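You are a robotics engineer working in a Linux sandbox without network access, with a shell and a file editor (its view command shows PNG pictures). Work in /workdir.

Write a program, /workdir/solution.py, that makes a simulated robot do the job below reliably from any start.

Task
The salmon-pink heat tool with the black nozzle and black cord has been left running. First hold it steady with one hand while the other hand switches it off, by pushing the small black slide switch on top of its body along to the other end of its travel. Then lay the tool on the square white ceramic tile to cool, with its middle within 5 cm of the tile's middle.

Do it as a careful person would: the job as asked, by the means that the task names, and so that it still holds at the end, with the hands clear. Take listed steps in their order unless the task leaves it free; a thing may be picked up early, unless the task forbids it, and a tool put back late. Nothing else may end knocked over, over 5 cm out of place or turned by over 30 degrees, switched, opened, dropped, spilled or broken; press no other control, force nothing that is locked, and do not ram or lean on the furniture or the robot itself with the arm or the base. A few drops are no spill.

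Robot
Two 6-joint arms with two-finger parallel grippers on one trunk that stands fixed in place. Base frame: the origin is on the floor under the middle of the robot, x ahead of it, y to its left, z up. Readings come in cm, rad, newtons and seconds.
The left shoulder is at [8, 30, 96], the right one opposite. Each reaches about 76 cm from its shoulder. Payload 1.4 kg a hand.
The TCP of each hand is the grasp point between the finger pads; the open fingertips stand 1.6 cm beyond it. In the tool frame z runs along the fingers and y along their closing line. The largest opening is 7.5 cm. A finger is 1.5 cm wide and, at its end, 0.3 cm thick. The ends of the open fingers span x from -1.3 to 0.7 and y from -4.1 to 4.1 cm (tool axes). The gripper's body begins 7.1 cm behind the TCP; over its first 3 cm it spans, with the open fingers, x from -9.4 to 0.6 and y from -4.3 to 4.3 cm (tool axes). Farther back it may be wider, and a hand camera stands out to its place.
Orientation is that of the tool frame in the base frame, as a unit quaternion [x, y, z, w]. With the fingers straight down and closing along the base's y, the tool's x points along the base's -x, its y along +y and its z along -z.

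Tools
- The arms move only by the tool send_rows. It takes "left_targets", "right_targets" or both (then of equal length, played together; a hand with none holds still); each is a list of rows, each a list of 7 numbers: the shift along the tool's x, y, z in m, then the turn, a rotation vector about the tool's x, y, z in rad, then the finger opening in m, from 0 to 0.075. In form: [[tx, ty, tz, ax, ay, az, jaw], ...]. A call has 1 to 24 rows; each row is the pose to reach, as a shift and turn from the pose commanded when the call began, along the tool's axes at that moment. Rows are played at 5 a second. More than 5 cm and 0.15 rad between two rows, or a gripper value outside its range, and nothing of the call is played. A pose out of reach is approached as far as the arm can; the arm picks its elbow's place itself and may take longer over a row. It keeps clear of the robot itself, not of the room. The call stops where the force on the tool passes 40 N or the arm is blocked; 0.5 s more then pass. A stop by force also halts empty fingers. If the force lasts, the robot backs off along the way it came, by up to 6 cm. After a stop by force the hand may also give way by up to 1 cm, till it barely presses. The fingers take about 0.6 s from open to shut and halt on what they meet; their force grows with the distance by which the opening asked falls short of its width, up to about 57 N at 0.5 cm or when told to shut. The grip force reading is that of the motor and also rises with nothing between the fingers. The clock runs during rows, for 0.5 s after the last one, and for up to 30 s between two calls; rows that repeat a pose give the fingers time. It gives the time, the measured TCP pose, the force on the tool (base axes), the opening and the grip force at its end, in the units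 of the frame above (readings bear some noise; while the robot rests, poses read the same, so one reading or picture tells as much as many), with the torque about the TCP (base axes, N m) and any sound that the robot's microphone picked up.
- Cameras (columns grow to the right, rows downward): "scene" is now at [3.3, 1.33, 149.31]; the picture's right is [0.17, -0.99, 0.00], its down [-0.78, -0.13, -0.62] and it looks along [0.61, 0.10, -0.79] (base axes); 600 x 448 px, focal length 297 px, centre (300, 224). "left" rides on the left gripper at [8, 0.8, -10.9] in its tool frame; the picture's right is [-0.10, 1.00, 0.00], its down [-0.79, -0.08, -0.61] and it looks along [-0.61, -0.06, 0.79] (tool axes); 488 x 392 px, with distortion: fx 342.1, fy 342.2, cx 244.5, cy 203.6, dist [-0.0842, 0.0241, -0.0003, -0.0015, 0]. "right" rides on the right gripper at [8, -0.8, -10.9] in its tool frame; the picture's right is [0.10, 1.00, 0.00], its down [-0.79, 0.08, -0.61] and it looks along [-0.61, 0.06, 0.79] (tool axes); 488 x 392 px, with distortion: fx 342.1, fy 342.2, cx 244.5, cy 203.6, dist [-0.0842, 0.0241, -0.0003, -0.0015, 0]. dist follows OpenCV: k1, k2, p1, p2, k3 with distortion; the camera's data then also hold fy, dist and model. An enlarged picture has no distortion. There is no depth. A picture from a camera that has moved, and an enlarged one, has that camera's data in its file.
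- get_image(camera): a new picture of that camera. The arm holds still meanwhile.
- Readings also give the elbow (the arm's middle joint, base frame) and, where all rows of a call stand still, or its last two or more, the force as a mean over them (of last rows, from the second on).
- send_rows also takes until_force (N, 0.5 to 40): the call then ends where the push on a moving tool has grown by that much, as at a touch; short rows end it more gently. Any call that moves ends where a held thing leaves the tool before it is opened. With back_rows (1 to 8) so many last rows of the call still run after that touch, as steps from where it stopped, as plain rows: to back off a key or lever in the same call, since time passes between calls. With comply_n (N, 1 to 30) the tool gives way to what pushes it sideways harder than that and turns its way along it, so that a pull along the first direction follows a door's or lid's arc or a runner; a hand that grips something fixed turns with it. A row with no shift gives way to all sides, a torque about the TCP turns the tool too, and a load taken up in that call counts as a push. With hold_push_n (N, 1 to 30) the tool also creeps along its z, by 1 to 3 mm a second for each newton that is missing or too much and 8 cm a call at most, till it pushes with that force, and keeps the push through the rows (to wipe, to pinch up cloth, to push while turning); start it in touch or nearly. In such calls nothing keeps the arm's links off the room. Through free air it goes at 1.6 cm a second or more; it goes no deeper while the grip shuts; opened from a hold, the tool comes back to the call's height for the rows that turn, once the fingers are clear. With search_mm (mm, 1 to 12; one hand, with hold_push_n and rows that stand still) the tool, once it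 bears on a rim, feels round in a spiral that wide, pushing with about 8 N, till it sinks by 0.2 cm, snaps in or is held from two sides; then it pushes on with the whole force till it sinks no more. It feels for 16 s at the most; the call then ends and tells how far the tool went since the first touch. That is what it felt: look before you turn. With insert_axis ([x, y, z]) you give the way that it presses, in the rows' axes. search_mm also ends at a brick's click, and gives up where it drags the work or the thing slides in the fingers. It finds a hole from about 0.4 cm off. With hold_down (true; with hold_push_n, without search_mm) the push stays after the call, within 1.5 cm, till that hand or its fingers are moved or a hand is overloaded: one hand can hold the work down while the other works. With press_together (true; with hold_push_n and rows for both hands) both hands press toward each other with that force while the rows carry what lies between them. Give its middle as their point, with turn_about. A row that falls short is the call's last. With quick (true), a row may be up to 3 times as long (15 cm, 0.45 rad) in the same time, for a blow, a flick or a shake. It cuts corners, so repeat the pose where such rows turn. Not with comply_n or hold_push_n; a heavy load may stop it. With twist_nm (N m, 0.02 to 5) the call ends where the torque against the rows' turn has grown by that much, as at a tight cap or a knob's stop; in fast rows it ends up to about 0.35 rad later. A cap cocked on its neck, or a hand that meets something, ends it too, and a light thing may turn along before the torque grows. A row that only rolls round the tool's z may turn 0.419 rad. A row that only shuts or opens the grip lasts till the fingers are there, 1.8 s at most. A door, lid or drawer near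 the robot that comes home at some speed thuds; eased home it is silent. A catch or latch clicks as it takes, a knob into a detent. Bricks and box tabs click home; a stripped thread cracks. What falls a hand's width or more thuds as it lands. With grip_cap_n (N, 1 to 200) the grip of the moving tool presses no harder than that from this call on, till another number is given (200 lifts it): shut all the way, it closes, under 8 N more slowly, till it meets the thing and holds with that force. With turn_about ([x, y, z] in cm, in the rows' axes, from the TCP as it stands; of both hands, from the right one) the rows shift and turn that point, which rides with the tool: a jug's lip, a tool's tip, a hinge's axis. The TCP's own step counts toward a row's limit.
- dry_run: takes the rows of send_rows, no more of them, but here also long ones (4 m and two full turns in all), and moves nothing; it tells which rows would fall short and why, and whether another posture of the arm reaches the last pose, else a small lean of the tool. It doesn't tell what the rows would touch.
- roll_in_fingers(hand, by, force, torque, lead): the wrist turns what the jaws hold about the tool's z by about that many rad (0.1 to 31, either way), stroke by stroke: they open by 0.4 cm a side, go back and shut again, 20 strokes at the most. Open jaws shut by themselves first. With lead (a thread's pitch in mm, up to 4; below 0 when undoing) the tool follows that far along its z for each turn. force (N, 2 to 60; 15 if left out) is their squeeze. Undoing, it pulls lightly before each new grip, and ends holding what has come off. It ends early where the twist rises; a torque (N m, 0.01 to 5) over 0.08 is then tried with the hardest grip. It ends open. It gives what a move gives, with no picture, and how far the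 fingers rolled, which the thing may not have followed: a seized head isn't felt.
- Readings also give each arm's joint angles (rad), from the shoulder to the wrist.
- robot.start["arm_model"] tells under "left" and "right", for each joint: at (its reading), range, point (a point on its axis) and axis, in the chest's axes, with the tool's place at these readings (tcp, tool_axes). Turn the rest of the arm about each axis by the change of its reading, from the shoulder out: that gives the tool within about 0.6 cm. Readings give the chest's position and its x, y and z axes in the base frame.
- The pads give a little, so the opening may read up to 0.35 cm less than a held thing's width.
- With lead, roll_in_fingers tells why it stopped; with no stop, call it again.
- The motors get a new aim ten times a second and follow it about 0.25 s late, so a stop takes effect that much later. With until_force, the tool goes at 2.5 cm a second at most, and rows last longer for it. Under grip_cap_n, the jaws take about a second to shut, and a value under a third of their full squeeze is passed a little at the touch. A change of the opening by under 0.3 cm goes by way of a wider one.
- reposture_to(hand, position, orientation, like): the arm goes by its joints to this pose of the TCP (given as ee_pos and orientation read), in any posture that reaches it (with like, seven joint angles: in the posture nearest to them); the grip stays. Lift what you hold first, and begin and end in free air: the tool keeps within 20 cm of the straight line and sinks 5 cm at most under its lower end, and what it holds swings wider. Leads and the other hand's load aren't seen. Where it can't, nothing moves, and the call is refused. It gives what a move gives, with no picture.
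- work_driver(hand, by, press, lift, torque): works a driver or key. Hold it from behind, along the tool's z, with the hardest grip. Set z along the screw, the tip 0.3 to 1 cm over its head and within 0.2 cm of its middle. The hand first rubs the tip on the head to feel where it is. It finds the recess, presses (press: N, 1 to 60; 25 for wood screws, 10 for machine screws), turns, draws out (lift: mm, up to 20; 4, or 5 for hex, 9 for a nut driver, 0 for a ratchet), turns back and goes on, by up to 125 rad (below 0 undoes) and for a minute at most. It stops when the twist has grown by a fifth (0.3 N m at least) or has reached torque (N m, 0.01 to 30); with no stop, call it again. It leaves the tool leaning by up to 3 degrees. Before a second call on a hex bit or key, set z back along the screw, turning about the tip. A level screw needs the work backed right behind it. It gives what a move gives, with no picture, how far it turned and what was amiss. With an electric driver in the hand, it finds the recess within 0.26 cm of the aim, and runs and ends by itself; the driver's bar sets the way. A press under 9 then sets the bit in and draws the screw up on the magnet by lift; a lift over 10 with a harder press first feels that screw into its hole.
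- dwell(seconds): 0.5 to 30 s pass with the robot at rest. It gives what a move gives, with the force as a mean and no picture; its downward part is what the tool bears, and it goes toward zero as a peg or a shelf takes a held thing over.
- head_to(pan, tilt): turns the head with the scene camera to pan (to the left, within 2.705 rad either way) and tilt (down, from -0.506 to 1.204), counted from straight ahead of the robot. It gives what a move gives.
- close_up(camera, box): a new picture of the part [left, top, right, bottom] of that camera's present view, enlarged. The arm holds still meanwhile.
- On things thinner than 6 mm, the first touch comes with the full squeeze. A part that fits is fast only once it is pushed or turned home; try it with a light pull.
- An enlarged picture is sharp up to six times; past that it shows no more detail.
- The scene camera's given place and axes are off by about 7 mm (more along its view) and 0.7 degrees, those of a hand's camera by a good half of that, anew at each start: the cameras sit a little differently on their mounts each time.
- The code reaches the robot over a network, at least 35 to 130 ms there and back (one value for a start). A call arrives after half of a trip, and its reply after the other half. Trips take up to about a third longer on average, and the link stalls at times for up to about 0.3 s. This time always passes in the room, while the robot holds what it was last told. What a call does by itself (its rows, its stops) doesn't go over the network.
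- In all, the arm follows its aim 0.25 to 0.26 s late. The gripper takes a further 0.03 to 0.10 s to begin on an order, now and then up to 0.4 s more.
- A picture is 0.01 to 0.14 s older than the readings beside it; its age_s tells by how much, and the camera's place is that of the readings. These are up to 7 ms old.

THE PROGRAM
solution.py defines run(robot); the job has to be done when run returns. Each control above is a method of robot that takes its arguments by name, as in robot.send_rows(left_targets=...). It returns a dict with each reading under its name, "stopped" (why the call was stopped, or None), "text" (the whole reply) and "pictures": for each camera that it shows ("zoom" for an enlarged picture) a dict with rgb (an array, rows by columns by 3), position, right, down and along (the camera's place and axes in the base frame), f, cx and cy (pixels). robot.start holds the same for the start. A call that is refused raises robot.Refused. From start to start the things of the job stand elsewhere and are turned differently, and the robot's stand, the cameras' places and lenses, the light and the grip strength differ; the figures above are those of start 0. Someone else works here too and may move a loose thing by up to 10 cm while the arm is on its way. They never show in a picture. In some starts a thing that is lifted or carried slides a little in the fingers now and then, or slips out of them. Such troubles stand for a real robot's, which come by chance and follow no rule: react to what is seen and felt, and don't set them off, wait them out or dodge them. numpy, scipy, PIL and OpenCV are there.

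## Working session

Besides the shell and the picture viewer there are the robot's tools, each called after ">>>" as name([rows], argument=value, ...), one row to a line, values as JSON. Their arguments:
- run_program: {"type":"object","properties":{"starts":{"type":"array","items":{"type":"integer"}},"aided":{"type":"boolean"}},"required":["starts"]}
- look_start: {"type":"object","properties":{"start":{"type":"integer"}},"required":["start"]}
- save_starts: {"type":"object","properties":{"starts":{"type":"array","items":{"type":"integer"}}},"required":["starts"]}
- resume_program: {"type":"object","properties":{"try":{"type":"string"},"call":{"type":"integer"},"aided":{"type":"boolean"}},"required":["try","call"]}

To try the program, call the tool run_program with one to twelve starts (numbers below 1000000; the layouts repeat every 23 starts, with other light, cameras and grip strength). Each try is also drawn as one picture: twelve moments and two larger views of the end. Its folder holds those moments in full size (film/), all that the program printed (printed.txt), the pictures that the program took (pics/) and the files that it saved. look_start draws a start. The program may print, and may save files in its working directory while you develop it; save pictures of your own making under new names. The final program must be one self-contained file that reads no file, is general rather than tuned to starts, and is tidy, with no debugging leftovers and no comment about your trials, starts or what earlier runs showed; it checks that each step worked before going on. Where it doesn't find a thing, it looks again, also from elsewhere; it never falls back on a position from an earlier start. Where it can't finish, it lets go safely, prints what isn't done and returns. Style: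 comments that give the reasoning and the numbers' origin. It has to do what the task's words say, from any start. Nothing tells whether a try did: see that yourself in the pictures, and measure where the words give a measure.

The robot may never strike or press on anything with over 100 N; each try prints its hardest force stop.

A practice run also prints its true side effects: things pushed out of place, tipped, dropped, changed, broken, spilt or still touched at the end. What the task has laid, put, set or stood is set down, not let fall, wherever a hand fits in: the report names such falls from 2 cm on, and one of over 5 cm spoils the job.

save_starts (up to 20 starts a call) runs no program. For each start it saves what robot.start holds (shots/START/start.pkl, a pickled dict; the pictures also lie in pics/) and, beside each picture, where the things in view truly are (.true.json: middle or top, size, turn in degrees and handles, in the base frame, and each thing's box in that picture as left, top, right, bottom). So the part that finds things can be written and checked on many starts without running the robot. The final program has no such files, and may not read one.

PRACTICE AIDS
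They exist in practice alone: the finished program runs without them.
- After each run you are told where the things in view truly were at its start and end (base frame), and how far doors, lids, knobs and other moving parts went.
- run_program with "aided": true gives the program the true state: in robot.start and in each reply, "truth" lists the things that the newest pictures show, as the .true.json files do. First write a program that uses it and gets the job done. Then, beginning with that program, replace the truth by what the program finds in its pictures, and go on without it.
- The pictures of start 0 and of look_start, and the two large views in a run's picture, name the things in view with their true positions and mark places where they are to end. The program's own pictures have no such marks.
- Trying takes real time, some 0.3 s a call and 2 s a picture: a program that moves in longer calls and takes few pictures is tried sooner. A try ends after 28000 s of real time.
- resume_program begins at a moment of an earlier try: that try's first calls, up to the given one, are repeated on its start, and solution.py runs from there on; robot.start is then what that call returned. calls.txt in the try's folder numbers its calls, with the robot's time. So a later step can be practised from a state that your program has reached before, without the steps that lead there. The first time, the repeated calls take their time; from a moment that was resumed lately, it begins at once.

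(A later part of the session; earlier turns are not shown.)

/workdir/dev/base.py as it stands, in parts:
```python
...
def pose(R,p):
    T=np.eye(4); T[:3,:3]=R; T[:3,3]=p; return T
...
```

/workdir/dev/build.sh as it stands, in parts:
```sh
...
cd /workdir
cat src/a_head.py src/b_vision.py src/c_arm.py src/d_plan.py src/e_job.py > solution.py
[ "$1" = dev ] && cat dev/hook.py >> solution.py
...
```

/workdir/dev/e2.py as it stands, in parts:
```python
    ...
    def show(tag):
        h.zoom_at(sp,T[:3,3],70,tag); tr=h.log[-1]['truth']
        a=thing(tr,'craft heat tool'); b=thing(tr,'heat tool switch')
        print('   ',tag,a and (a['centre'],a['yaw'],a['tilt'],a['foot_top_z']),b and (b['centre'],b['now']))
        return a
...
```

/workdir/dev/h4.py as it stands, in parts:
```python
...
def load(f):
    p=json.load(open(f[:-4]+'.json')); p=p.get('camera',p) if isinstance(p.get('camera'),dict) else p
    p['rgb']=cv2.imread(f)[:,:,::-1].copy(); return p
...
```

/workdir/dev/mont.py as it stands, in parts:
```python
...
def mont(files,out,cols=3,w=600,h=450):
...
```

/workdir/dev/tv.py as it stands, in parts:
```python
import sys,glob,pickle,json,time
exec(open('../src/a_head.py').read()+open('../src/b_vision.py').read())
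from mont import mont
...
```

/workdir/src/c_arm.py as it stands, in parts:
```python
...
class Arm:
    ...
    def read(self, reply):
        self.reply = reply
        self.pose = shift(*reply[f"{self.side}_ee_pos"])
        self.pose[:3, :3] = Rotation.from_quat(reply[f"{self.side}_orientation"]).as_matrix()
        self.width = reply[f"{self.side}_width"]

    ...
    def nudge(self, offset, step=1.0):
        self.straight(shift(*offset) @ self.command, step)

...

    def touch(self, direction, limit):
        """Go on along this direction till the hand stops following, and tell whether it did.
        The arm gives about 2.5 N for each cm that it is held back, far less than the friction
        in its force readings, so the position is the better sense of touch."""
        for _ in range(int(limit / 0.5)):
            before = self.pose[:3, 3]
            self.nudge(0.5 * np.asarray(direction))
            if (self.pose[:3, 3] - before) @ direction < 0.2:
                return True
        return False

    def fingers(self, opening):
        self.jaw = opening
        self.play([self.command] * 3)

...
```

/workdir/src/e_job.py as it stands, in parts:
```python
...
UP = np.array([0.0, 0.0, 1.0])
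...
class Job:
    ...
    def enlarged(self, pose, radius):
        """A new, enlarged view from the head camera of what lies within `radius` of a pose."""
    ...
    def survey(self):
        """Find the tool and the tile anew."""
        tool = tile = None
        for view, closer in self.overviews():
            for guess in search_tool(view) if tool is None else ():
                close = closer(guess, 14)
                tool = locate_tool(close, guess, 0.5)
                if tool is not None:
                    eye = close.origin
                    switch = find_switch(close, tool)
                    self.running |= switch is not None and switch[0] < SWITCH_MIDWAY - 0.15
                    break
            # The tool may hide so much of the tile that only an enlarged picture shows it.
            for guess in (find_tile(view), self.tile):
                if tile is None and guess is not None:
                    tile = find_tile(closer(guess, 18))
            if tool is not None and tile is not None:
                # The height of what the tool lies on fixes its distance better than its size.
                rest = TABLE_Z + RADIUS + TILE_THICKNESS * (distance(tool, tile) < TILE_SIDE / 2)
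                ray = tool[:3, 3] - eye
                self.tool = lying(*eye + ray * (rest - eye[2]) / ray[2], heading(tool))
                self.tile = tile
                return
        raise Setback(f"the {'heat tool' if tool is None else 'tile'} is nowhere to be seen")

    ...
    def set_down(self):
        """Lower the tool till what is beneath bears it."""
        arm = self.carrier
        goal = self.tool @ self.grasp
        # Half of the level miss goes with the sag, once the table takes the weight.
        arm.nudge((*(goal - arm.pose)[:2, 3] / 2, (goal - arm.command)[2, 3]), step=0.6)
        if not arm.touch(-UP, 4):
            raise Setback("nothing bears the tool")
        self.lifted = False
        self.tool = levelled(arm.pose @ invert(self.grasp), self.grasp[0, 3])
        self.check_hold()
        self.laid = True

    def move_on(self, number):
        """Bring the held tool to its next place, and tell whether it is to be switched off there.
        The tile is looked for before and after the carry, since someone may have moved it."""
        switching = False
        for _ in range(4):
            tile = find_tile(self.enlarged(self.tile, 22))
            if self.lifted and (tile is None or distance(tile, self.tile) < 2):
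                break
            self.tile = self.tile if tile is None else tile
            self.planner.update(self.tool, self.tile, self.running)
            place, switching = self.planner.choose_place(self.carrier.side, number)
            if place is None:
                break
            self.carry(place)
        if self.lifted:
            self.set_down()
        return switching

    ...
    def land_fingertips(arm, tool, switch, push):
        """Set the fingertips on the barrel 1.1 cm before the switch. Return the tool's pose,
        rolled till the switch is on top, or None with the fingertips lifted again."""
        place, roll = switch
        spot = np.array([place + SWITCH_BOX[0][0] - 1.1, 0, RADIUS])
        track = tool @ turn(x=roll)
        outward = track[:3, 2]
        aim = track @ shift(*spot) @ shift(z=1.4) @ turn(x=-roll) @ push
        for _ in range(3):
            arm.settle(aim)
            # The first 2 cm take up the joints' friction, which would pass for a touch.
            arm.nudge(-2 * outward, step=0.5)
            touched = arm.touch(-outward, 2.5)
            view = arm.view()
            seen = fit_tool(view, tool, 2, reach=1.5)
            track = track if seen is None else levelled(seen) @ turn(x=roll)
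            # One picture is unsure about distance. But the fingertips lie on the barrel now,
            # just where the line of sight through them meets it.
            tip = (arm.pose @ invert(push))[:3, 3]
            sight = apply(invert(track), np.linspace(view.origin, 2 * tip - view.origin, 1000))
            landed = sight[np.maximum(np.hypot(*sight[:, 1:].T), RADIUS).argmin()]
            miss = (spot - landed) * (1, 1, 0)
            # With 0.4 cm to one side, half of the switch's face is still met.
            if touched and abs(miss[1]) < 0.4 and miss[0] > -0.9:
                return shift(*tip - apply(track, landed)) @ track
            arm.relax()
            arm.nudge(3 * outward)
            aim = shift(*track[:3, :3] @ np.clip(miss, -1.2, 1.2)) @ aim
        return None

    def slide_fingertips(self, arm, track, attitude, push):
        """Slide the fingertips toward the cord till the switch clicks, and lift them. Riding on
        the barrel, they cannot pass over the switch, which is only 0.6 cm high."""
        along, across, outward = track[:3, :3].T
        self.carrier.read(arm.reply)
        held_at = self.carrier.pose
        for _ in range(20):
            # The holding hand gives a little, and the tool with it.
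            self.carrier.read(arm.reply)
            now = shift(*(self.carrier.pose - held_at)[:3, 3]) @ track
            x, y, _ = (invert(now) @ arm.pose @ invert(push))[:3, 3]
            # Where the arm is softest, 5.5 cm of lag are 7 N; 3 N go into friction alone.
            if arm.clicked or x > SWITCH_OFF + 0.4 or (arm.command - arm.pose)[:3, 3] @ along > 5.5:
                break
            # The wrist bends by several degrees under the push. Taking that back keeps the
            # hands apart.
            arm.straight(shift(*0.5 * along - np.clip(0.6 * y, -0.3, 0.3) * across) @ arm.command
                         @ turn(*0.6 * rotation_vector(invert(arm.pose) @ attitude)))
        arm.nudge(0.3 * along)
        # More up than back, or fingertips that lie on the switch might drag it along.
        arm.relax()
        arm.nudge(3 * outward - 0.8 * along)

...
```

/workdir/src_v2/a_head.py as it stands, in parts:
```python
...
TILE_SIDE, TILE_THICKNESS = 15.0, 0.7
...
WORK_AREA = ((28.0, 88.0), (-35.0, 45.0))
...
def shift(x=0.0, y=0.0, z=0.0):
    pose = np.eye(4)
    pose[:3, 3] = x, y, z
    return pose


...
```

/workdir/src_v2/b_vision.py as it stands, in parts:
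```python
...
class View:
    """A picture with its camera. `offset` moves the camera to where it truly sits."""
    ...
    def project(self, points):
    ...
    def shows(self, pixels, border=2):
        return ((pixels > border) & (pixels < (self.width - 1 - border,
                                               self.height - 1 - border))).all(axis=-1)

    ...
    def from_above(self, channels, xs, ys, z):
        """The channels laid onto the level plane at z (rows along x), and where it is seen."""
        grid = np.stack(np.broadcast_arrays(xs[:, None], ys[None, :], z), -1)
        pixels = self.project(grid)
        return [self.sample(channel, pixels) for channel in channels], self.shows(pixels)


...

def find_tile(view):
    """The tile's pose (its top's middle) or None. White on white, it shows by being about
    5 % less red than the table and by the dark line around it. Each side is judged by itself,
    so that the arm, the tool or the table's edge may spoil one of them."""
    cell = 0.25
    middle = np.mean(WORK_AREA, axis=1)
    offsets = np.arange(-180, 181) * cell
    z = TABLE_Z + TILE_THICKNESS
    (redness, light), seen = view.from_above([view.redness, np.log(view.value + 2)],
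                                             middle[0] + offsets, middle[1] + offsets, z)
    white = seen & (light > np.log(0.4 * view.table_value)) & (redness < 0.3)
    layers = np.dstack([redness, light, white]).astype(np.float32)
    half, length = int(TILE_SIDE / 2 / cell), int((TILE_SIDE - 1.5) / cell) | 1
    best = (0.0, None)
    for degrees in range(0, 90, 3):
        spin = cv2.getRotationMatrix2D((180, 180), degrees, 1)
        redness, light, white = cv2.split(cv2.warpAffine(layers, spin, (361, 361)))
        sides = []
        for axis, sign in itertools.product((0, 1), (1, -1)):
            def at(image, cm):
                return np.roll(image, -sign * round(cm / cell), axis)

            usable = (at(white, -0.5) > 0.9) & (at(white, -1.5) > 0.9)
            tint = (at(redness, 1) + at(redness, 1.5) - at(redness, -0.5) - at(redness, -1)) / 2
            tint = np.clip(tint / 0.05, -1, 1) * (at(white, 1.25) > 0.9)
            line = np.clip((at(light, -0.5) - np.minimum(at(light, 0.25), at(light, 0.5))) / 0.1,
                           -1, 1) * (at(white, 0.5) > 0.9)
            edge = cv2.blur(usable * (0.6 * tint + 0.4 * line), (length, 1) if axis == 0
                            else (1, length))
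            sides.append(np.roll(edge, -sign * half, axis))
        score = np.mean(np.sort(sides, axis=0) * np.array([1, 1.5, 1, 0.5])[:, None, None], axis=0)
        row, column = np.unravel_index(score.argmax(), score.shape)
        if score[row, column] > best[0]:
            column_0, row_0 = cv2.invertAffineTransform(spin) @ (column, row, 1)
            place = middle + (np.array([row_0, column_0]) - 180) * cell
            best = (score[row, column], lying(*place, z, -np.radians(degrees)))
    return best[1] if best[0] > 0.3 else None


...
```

```bash
cd /workdir; grep "pic\|find_tile" runs/014_start20/debug.txt | sed -n '18,50p' | cut -c1-110; ls runs/014_start20/pics | grep "scene.png\|zoom.png" | tr '\n' ' '; cat dev/h4.py | head -30; cat dev/mont.py
```

```text
73s pic 53 ['zoom']  T[52.5, 12.0, 78.4] y58.0 t0 sw-0.0
73s find_tile (56.3,-15.1,76.7 y-87 t0)
83s pic 59 ['zoom']  T[55.5, -12.7, 81.2] y81.0 t12 sw0.0
83s find_tile (56.3,-15.1,76.7 y-87 t0)
88s pic 63 ['zoom']  T[56.6, -14.1, 79.4] y81.0 t8 sw0.0
89s pic 65 ['zoom']  T[56.5, -14.0, 79.2] y82.0 t1 sw0.0
100s pic 71 ['scene']  T[56.5, -14.0, 79.2] y82.0 t1 sw0.0
100s pic 72 ['zoom']  T[56.5, -14.0, 79.2] y82.0 t1 sw0.0
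100s find_tile (32.2,-17.2,76.7 y0 t0)
100s pic 73 ['zoom']  T[56.5, -14.0, 79.2] y82.0 t1 sw0.0
100s find_tile (32.1,-16.9,76.7 y-87 t0)
108s pic 77 ['right']  T[56.5, -14.0, 79.2] y82.0 t1 sw0.0
110s pic 79 ['right']  T[56.5, -14.0, 79.2] y82.0 t1 sw0.0
114s pic 83 ['zoom']  T[56.5, -14.0, 79.1] y82.0 t0 sw0.0
114s find_tile (31.3,-16.4,76.7 y-87 t0)
123s pic 89 ['zoom']  T[32.0, -16.6, 82.5] y61.0 t1 sw0.0
123s find_tile None
130s pic 95 ['zoom']  T[32.1, -16.3, 78.5] y61.0 t2 sw0.0
131s pic 97 ['zoom']  T[32.8, -15.7, 78.4] y41.0 t0 sw0.0
139s pic 102 ['scene']  T[33.4, -15.7, 78.5] y38.0 t2 sw0.0
139s pic 103 ['zoom']  T[33.4, -15.7, 78.5] y38.0 t2 sw0.0
139s find_tile (55.8,-14.4,76.7 y-87 t0)
139s pic 104 ['zoom']  T[33.4, -15.7, 78.5] y38.0 t2 sw0.0
139s find_tile (55.5,-14.4,76.7 y-87 t0)
145s pic 107 ['right']  T[33.4, -15.7, 78.5] y38.0 t2 sw0.0
147s pic 109 ['right']  T[33.4, -15.7, 78.5] y38.0 t2 sw0.0
150s pic 112 ['zoom']  T[33.4, -15.6, 78.4] y38.0 t0 sw0.0
150s find_tile (55.8,-14.2,76.7 y0 t0)
159s pic 118 ['zoom']  T[55.1, -14.4, 81.5] y82.0 t4 sw-0.0
159s find_tile (55.8,-14.4,76.7 y-87 t0)
163s pic 122 ['zoom']  T[56.0, -14.0, 79.2] y82.0 t2 sw-0.0
165s pic 124 ['zoom']  T[56.0, -14.1, 79.2] y82.0 t1 sw-0.0
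174s pic 130 ['scene']  T[56.0, -14.1, 79.2] y82.0 t1 sw-0.0
000_scene.png 008_scene.png 009_zoom.png 010_zoom.png 022_zoom.png 026_zoom.png 065_zoom.png 073_zoom.png 077_zoom.png 080_zoom.png 087_scene.png 088_zoom.png 089_zoom.png 101_zoom.png 108_zoom.png 115_zoom.png 117_zoom.png 123_scene.png 124_zoom.png 125_zoom.png 134_zoom.png 141_zoom.png 145_zoom.png 148_zoom.png 155_scene.png 156_zoom.png 157_zoom.png import sys,glob,json
exec(''.join(open('../src/'+f).read() for f in('a_head.py','b_vision.py','c_arm.py','d_plan.py')))
def load(f):
    p=json.load(open(f[:-4]+'.json')); p=p.get('camera',p) if isinstance(p.get('camera'),dict) else p
    p['rgb']=cv2.imread(f)[:,:,::-1].copy(); return p
def hand_of(p,side):
    s=1 if side=='left' else -1
    A=np.array([[-0.10*s,1,0],[-0.79,-0.08*s,-0.61],[-0.61,-0.06*s,0.79]]); u,_,vt=np.linalg.svd(A); A=u@vt
    W=np.array([p[k] for k in('right','down','along')]); H=np.eye(4); H[:3,:3]=W.T@A
    H[:3,3]=np.array(p['position'])-H[:3,:3]@(8,0.8*s,-10.9); return H
if __name__=='__main__':
  for f in ['../runs/011_start4/pics/0%d_left.png'%n for n in(31,33,52,71)]+sorted(glob.glob('../runs/012_start4/pics/*left.png')):
    p=load(f); H=hand_of(p,'left'); v=View(p,H[:3,:3]@(0.03,-0.21,-0.15))
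    T=locate_tool(v,lying(51.3,18.4,79.7,np.radians(-165)),0.8)
    if T is None: print(f,None); continue
    sw=find_switch(v,T); F=T@turn(x=sw[1] if sw else 0)
    print(f[-12:],T[:3,3].round(2),round(np.degrees(heading(T))),sw and np.round(sw,2),'tip',apply(invert(F)@H,[(0.45,0,1.6),(-1.05,0,1.6)]).round(2).tolist(), 'px',v.project(apply(H,(0.45,0,1.6))).round(1))
import sys,glob,cv2,numpy as np,os
def mont(files,out,cols=3,w=600,h=450):
    ims=[]
    for f in files:
        im=cv2.imread(f) if isinstance(f,str) else f
        s=min(w/im.shape[1],h/im.shape[0]); im=cv2.resize(im,None,fx=s,fy=s,interpolation=cv2.INTER_AREA if s<1 else cv2.INTER_CUBIC)
        c=np.zeros((h,w,3),np.uint8); c[:im.shape[0],:im.shape[1]]=im[:h,:w]
        if isinstance(f,str): cv2.putText(c,os.path.basename(f)[:-4],(4,16),0,0.55,(0,255,255),1,cv2.LINE_AA)
        ims.append(c)
    while len(ims)%cols: ims.append(np.zeros_like(ims[0]))
    cv2.imwrite(out,np.vstack([np.hstack(ims[i:i+cols]) for i in range(0,len(ims),cols)]))
if __name__=='__main__':
    d=sys.argv[1]; fs=sorted(glob.glob(d+'/pics/*.png')); fs=[f for f in fs if '/000_' not in f]
    a=int(sys.argv[2]) if len(sys.argv)>2 else 0; b=int(sys.argv[3]) if len(sys.argv)>3 else 99
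    cols=int(sys.argv[4]) if len(sys.argv)>4 else 3
    print(len(fs)); w=1800//cols
    mont(fs[a:b],'/workdir/dev/m.png',cols,w,w*3//4)
```

```bash
cd /workdir/dev; python3 -c "
from mont import mont
d='../runs/014_start20/pics/'
mont([d+'087_scene.png',d+'089_zoom.png',d+'088_zoom.png',d+'010_zoom.png'],'m.png',2,700,525)"; python3 -c "
import json;print(json.load(open('../runs/014_start20/pics/089_zoom.json')))"
```

```text
{'position': [3.44, 0.41, 149.36], 'right': [0.0508, -0.9987, 0.0], 'down': [-0.7829, -0.0398, -0.6209], 'along': [0.6201, 0.0315, -0.7839], 'f': 914.0, 'cx': 80.6, 'cy': -76.2, 'age_s': 0.045}
```

View /workdir/dev/m.png

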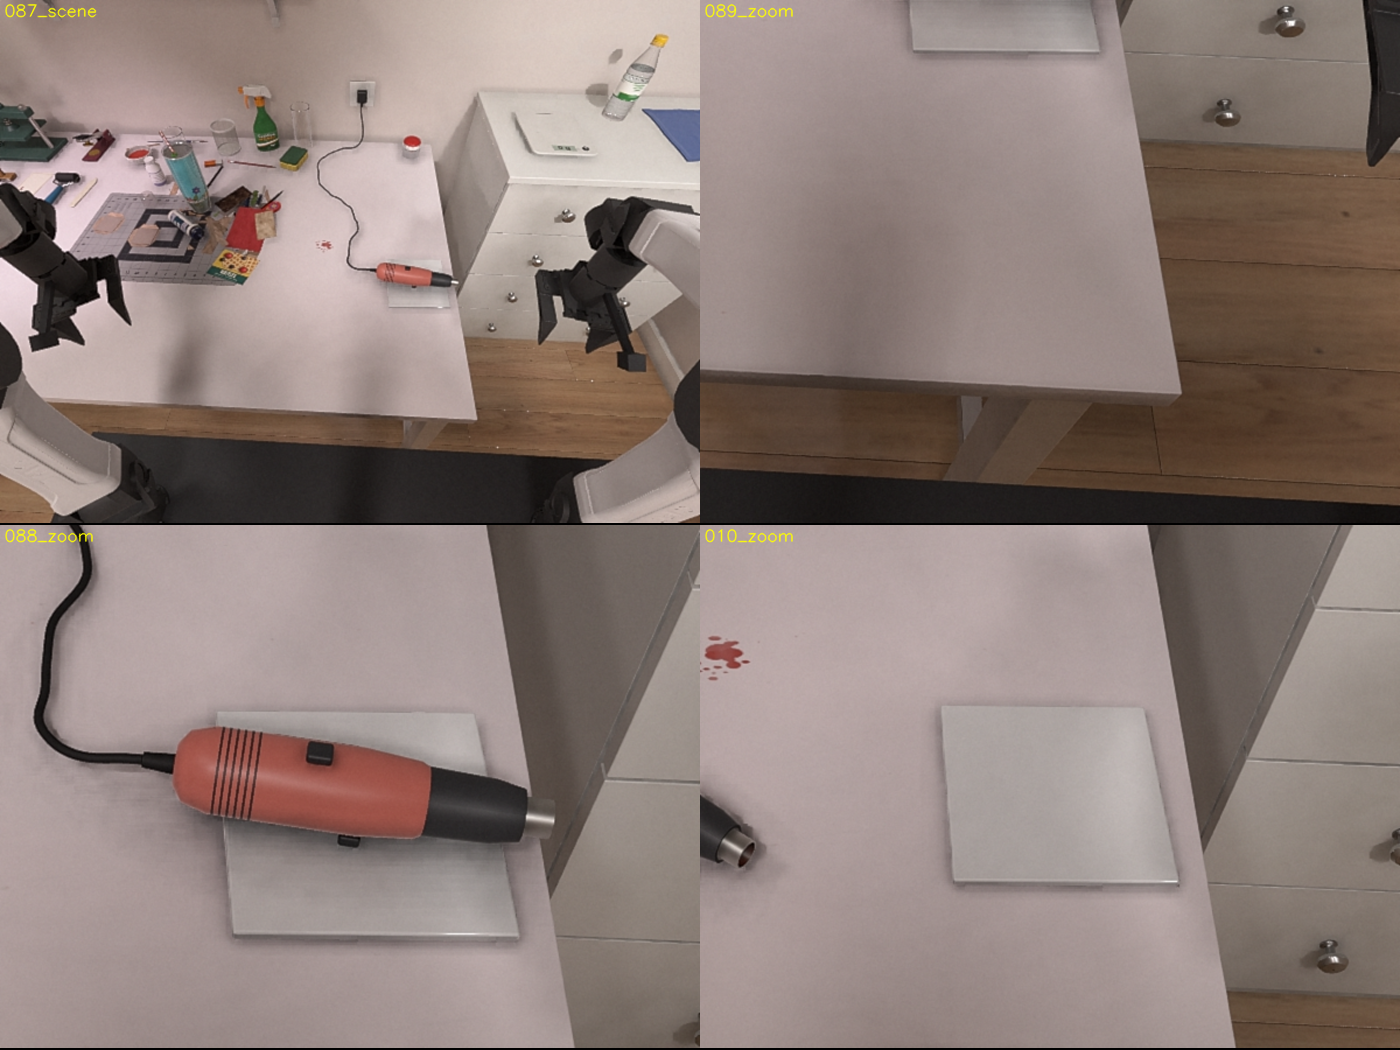

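```bash
cd /workdir/dev; cat > k1.py <<'EOF'
import sys,glob,json,re,pickle,time
from h4 import *
def thing(tr,name):
    for t in tr or []:
        if t['name']==name: return t
TILE=[np.array(thing(json.load(open(f'../shots/{i}/pics/000_scene.true.json'))['things'],'drying tile')['top']) for i in range(23)]
files=[]
for d in sorted(glob.glob('../runs/*_start*'))+sorted(glob.glob('../shots/*')):
    s=int(re.findall(r'\d+',d)[-1])
    for f in sorted(glob.glob(d+'/pics/*_scene.png')+glob.glob(d+'/pics/*_zoom.png')):
        if d.startswith('../runs') and '/000_' in f: continue
        files.append((f,s%23))
out=[]
for f,l in files:
    p=load(f); v=View(p)
    if 'zoom' in f and abs(v.f-891)<5 : continue
    cell=0.25; middle=np.mean(WORK_AREA,axis=1); offsets=np.arange(-180,181)*cell
    (redness,light),seen=v.from_above([v.redness,np.log(v.value+2)],middle[0]+offsets,middle[1]+offsets,76.7)
    c=v.project(TILE[l]+np.array([(a,b,0) for a in(-6,6) for b in(-6,6)]))
    out.append((f,l,TILE[l],bool(v.shows(c).all()),redness.astype(np.float16),light.astype(np.float16),seen,v.table_value))
print(len(files),len(out)); pickle.dump(out,open('tiles.pkl','wb'))
EOF
OMP_NUM_THREADS=1 python3 k1.py; ls -la tiles.pkl
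```

```text
606 580
-rw-r--r-- 1 agent agent 378046193 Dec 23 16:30 tiles.pkl
```

```bash
cd /workdir/dev; cat > k2.py <<'EOF'
import sys,pickle,itertools,cv2,numpy as np,time
from multiprocessing import Pool
cv2.setNumThreads(1)
D=pickle.load(open('tiles.pkl','rb'))
middle=np.array([58.,5.]); cell=.25; TILE_SIDE=15
off=np.arange(-180,181)*cell
def scoremap(redness,light,seen,tv,variant):
    white=seen&(light>np.log(0.4*tv))&(redness<0.3)
    layers=np.dstack([redness,light,white]).astype(np.float32)
    half,length=30,int(13.5/cell)|1
    total=np.full((361,361),-1,np.float32)
    for degrees in range(0,90,3):
        spin=cv2.getRotationMatrix2D((180,180),degrees,1)
        redness,light,white=cv2.split(cv2.warpAffine(layers,spin,(361,361)))
        sides=[]
        for axis,sign in itertools.product((0,1),(1,-1)):
            def at(image,cm): return np.roll(image,-sign*round(cm/cell),axis)
            usable=(at(white,-0.5)>0.9)&(at(white,-1.5)>0.9)
            if variant==0:
                tint=(at(redness,1)+at(redness,1.5)-at(redness,-0.5)-at(redness,-1))/2
                tint=np.clip(tint/0.05,-1,1)*(at(white,1.25)>0.9)
                line=np.clip((at(light,-0.5)-np.minimum(at(light,0.25),at(light,0.5)))/0.1,-1,1)*(at(white,0.5)>0.9)
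                e=usable*(0.6*tint+0.4*line)
            else:
                tint=(at(redness,1)+at(redness,1.5)-at(redness,-0.5)-at(redness,-1))/2
                tint=np.clip(tint/0.05,-1,1)
                line=np.clip((at(light,-0.5)-np.minimum(at(light,0.25),at(light,0.5)))/0.1,-1,1)
                usable&=(at(white,1.25)>0.9)&(np.abs(at(light,1.5)-at(light,-1))<(0.25 if variant==1 else 0.18))
                e=usable*(0.6*tint+0.4*line)
            sides.append(np.roll(cv2.blur(e.astype(np.float32),(length,1) if axis==0 else (1,length)),-sign*half,axis))
        score=np.mean(np.sort(sides,axis=0)*np.array([1,1.5,1,0.5],np.float32)[:,None,None],axis=0)
        total=np.maximum(total,cv2.warpAffine(score,cv2.invertAffineTransform(spin),(361,361)))
    return total
def one(i):
    f,l,T,vis,r,li,seen,tv=D[i]; r=r.astype(np.float32); li=li.astype(np.float32)
    d=np.hypot((middle[0]+off-T[0])[:,None],(middle[1]+off-T[1])[None,:])
    o=[]
    for v in VAR:
        s=scoremap(r,li,seen,tv,v); far=np.where(d>4.5,s,-1); k=np.unravel_index(far.argmax(),far.shape)
        o.append((s[d<3].max(),far.max(),middle+off[list(k)]))
    return f,vis,o
VAR=[int(a) for a in sys.argv[1:]]
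if __name__=='__main__':
    t=time.time()
    with Pool(2) as p: R=p.map(one,range(len(D)),8)
    pickle.dump(R,open('k2.pkl','wb')); print(time.time()-t)
    for k,v in enumerate(VAR):
        for kind in('scene','zoom'):
            X=[(o[k][0],o[k][1],o[k][2],f,vis) for f,vis,o in R if kind in f]
            tr=np.array([x[0] for x in X if x[4]]); fa=np.array([x[1] for x in X])
            print(v,kind,len(X),'true pct',np.percentile(tr,[0,5,10,25,50,90]).round(2),'false',np.percentile(fa,[50,90,99,100]).round(2),'wrong>0.3:',sum(x[1]>max(x[0],0.3) for x in X),'true>0.3',np.mean(tr>0.3).round(2))
            print('   ',[(x[3][-32:],round(float(x[0]),2),round(float(x[1]),2),x[2].round().tolist()) for x in sorted(X,key=lambda x:-x[1]*(x[1]>x[0]))[:4]])
EOF
OMP_NUM_THREADS=1 timeout 570 python3 k2.py 0 1
```

```text
171.55482244491577
0 scene 117 true pct [0.26 0.34 0.38 0.51 0.64 0.74] false [0.41 0.49 0.52 0.54] wrong>0.3: 14 true>0.3 0.98
    [('ns/008_start6/pics/085_scene.png', 0.35, 0.53, [32.0, 43.0]), ('s/014_start23/pics/135_scene.png', 0.28, 0.51, [36.0, 43.0]), ('s/013_start16/pics/222_scene.png', 0.44, 0.49, [32.0, 43.0]), ('ns/014_start8/pics/106_scene.png', 0.32, 0.48, [32.0, 43.0])]
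0 zoom 463 true pct [0.07 0.23 0.35 0.55 0.78 0.92] false [0.26 0.34 0.38 0.44] wrong>0.3: 10 true>0.3 0.92
    [('ns/008_start14/pics/210_zoom.png', 0.25, 0.44, [32.0, -17.0]), ('ns/008_start14/pics/223_zoom.png', 0.07, 0.42, [32.0, -18.0]), ('ns/014_start20/pics/089_zoom.png', 0.26, 0.41, [31.0, -16.0]), ('ns/014_start20/pics/101_zoom.png', 0.32, 0.41, [31.0, -16.0])]
1 scene 117 true pct [0.2  0.32 0.36 0.45 0.55 0.7 ] false [0.26 0.31 0.36 0.37] wrong>0.3: 0 true>0.3 0.97
    [('ns/011_start3/pics/119_scene.png', 0.2, 0.27, [49.0, -32.0]), ('s/004_start17/pics/016_scene.png', 0.56, 0.25, [43.0, -13.0]), ('s/005_start17/pics/037_scene.png', 0.45, 0.22, [42.0, -12.0]), ('ns/007_start1/pics/007_scene.png', 0.5, 0.24, [48.0, -32.0])]
1 zoom 463 true pct [0.07 0.2  0.31 0.53 0.67 0.9 ] false [0.22 0.29 0.36 0.38] wrong>0.3: 0 true>0.3 0.9
    [('uns/008_start6/pics/076_zoom.png', 0.2, 0.29, [94.0, -32.0]), ('uns/011_start4/pics/270_zoom.png', 0.14, 0.25, [91.0, 26.0]), ('uns/011_start4/pics/272_zoom.png', 0.13, 0.24, [91.0, 26.0]), ('uns/011_start4/pics/728_zoom.png', 0.18, 0.24, [90.0, 26.0])]
```

```bash
cd /workdir; python3 - <<'EOF'
p='src/b_vision.py'; s=open(p).read()
old=s[s.index("            usable = (at(white, -0.5)"):s.index("            edge = cv2.blur(")]
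new='''            # Beyond the tile's edge the table is as light again; beyond the table's it is not.
            usable = ((at(white, -0.5) > 0.9) & (at(white, -1.5) > 0.9) & (at(white, 1.25) > 0.9)
                      & (np.abs(at(light, 1.5) - at(light, -1)) < 0.25))
            tint = (at(redness, 1) + at(redness, 1.5) - at(redness, -0.5) - at(redness, -1)) / 2
            line = at(light, -0.5) - np.minimum(at(light, 0.25), at(light, 0.5))
            signs = 0.6 * np.clip(tint / 0.05, -1, 1) + 0.4 * np.clip(line / 0.1, -1, 1)
'''
s=s.replace(old,new)
s=s.replace('''            edge = cv2.blur(usable * (0.6 * tint + 0.4 * line), (length, 1) if axis == 0
                            else (1, length))
''','''            edge = cv2.blur(usable * signs, (length, 1) if axis == 0 else (1, length))
''')
s=s.replace('''    return best[1] if best[0] > 0.3 else None''','''    # A tile in plain view scores 0.5 to 0.9; two of its sides alone, or anything else, up to 0.35.
    return best[1] if best[0] > 0.35 else None''')
open(p,'w').write(s)
EOF
cd dev; python3 - <<'EOF'
import pickle,numpy as np
R=pickle.load(open('k2.pkl','rb'))
for i,(f,vis,o) in enumerate(R):
    if 'zoom' in f and i>=2 and ('scene' in R[i-2][0] or 'scene' in R[i-1][0]) and vis and o[1][0]<0.5: print(f[-34:],np.round(o[1][:2],2), 'prev scene' if 'scene' in R[i-1][0] else '')
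print([ (f[-30:],round(float(o[1][0]),2)) for f,vis,o in R if 'shots' in f and o[1][0]<0.55])
EOF
```

```text
runs/004_start17/pics/019_zoom.png [0.26 0.11] prev scene
runs/008_start14/pics/079_zoom.png [0.49 0.13] prev scene
runs/008_start14/pics/151_zoom.png [0.49 0.18] prev scene
runs/008_start14/pics/209_zoom.png [0.49 0.21] prev scene
runs/008_start14/pics/248_zoom.png [0.48 0.15] prev scene
runs/008_start14/pics/249_zoom.png [0.47 0.14] 
/runs/011_start3/pics/120_zoom.png [0.35 0.13] prev scene
[('../shots/1/pics/000_scene.png', 0.51), ('../shots/15/pics/000_scene.png', 0.53), ('../shots/17/pics/000_scene.png', 0.55), ('../shots/18/pics/000_scene.png', 0.49), ('../shots/22/pics/000_scene.png', 0.52), ('../shots/3/pics/000_scene.png', 0.49), ('../shots/5/pics/000_scene.png', 0.51), ('../shots/6/pics/000_scene.png', 0.52)]
```

```bash
cd /workdir/dev; python3 -c "
from mont import mont
d='../runs/011_start3/pics/'
mont([d+'119_scene.png',d+'120_zoom.png',d+'121_zoom.png','../runs/004_start17/pics/019_zoom.png'],'m.png',2,700,525)"; tail -12 ../runs/011_start3/debug.txt | cut -c1-120
```

```text
133s straight right at[ 61.1 -14.2  85.3] err[-0.3 -0.  -1.2] w7.46
138s clear_hands ok (63.8,-13.4,78.8 y20 t0)
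138s pic 99 ['scene']  T[63.6, -12.7, 79.2] y22.0 t2 sw0.0
138s pic 100 ['zoom']  T[63.6, -12.7, 79.2] y22.0 t2 sw0.0
138s locate_tool (64.4,-14.0,78.2 y22 t0) mm0.027
138s find_switch (1.88, 3)
138s find_tile (32.5,43.0,76.7 y0 t0)
138s pic 101 ['zoom']  T[63.6, -12.7, 79.2] y22.0 t2 sw0.0
138s find_tile None
138s pic 102 ['zoom']  T[63.6, -12.7, 79.2] y22.0 t2 sw0.0
138s find_tile (63.6,-13.5,76.7 y-33 t0)
138s survey ok (63.6,-13.8,79.1 y22 t0)
```

View /workdir/dev/m.png

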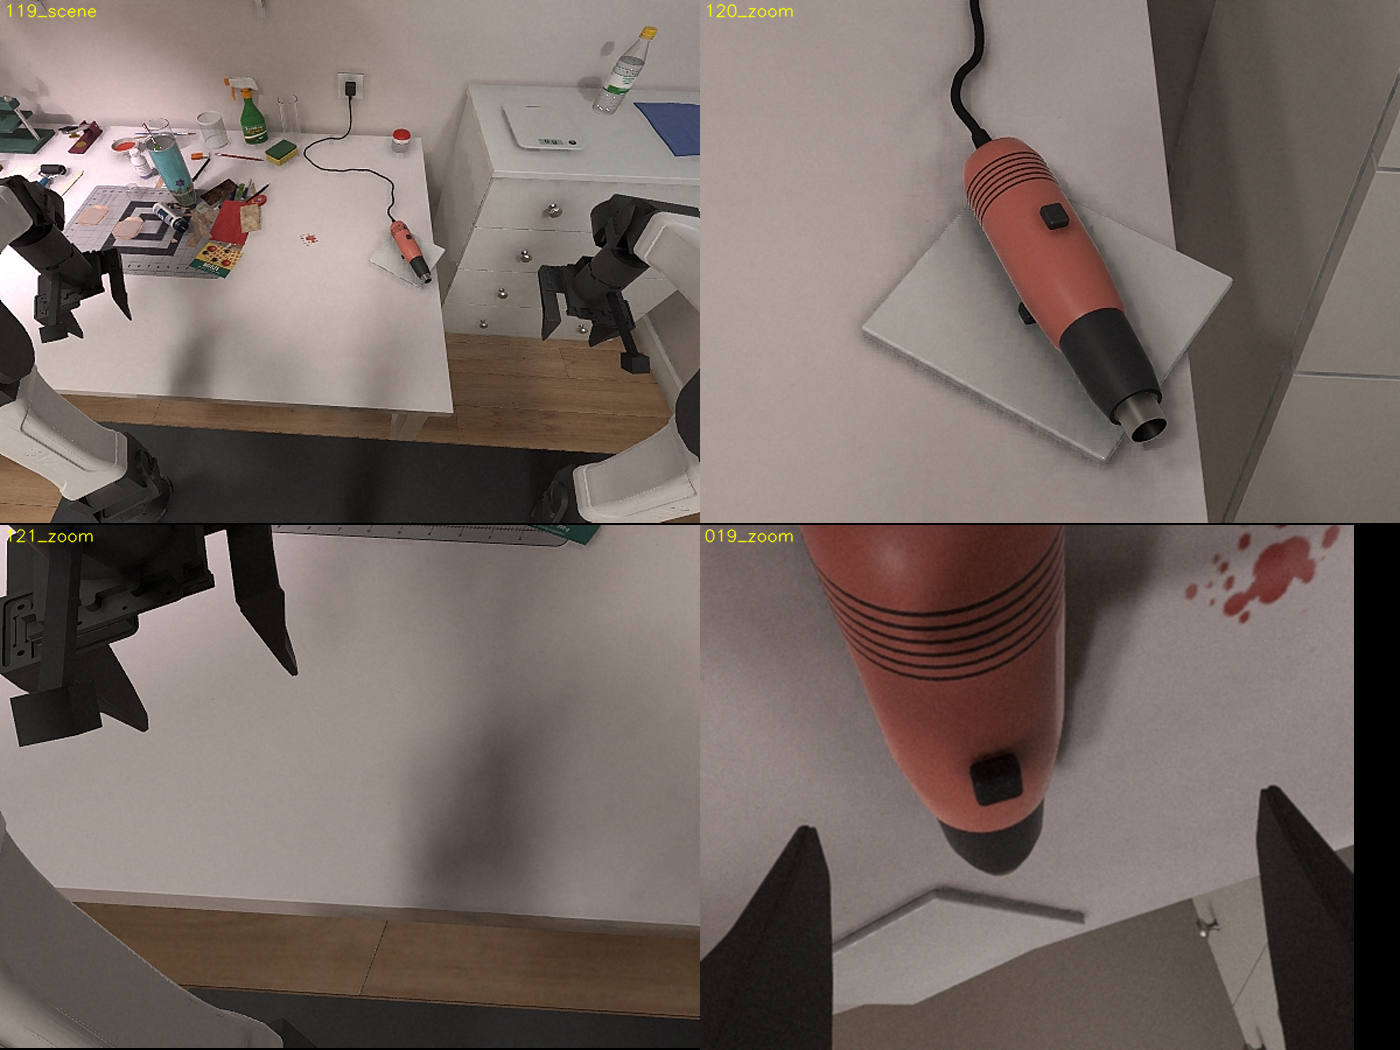

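```bash
cd /workdir; python3 - <<'EOF'
p='src/b_vision.py'; s=open(p).read()
s=s.replace('''def find_tile(view):
    """The tile's pose (its top's middle) or None. White on white, it shows by being about
    5 % less red than the table and by the dark line around it. Each side is judged by itself,
    so that the arm, the tool or the table's edge may spoil one of them."""''','''def find_tile(view, last_seen):
    """The tile's pose (its top's middle) or None. White on white, it shows by being about
    5 % less red than the table and by the dark line around it. Each side is judged by itself,
    so that the arm, the tool or the table's edge may spoil one of them. Within 2 cm of where
    it was last seen, less of it needs to show."""''')
s=s.replace('''    layers = np.dstack([redness, light, white]).astype(np.float32)
''','''    x, y = (np.inf, np.inf) if last_seen is None else last_seen[:2, 3] - middle
    familiar = np.hypot(offsets[:, None] - x, offsets - y) < 2
    layers = np.dstack([redness, light, white, familiar]).astype(np.float32)
''')
s=s.replace("redness, light, white = cv2.split(cv2.warpAffine(layers","redness, light, white, familiar = cv2.split(cv2.warpAffine(layers")
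s=s.replace('''        score = np.mean(np.sort(sides, axis=0) * np.array([1, 1.5, 1, 0.5])[:, None, None], axis=0)
''','''        score = np.average(np.sort(sides, axis=0), 0, (1, 1.5, 1, 0.5)) + 0.1 * familiar
''')
open(p,'w').write(s)
p='src/e_job.py'; s=open(p).read()
s=s.replace("for guess in (find_tile(view), self.tile):","for guess in (find_tile(view, self.tile), self.tile):")
s=s.replace("tile = find_tile(closer(guess, 18))","tile = find_tile(closer(guess, 18), self.tile)")
s=s.replace("tile = find_tile(self.enlarged(self.tile, 22))","tile = find_tile(self.enlarged(self.tile, 22), self.tile)")
s=s.replace('''            # The first 2 cm take up the joints' friction, which would pass for a touch.
            arm.nudge(-2 * outward, step=0.5)
            touched = arm.touch(-outward, 2.5)
''','''            arm.nudge(-1.5 * outward, step=0.5)
            touched = arm.touch(-outward, 4.5)
''')
open(p,'w').write(s)
p='src/c_arm.py'; s=open(p).read()
old=s[s.index("    def touch(self, direction, limit):"):s.index("    def fingers(self, opening):")]
new='''    def lag(self, direction):
        """How far the hand trails its command along this direction."""
        return (self.command - self.pose)[:3, 3] @ direction

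    def touch(self, direction, limit):
        """Go on along this direction till the hand stops following, and tell whether it did.
        The arm gives about 2.5 N for each cm that it is held back, far less than the friction
        in its force readings, so the position is the better sense of touch. That friction
        alone holds it back by up to 1.2 cm."""
        for _ in range(int(limit / 0.5)):
            before = self.pose[:3, 3]
            self.nudge(0.5 * direction)
            if (self.pose[:3, 3] - before) @ direction < 0.2 and self.lag(direction) > 1.3:
                return True
        return False

'''
s=s.replace(old,new)
open(p,'w').write(s)
p='src/e_job.py'; s=open(p).read()
s=s.replace("or (arm.command - arm.pose)[:3, 3] @ along > 5.5:","or arm.lag(along) > 5.5:")
s=s.replace("if not arm.touch(-UP, 4):","if not arm.touch(-UP, 5):")
open(p,'w').write(s)
EOF
dev/build.sh dev; cd dev; python3 - <<'EOF'
from h4 import *
import time
for f,l in(('../runs/014_start20/pics/087_scene.png',(56,-15)),('../runs/014_start20/pics/089_zoom.png',None),('../runs/011_start3/pics/120_zoom.png',(64,-13)),('../runs/011_start3/pics/119_scene.png',(64,-13)),('../shots/3/pics/000_scene.png',None)):
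    t=time.time(); r=find_tile(View(load(f)),None if l is None else shift(*l,76)); print(f,None if r is None else r[:3,3].round(1),round(time.time()-t,2))
EOF
rm tiles.pkl
```

```text
1337 solution.py
../runs/014_start20/pics/087_scene.png [ 55.2 -13.5  76.7] 0.34
../runs/014_start20/pics/089_zoom.png None 0.33
../runs/011_start3/pics/120_zoom.png [ 63.7 -11.5  76.7] 0.33
../runs/011_start3/pics/119_scene.png None 0.33
../shots/3/pics/000_scene.png [ 64.4 -11.7  76.7] 0.33
```

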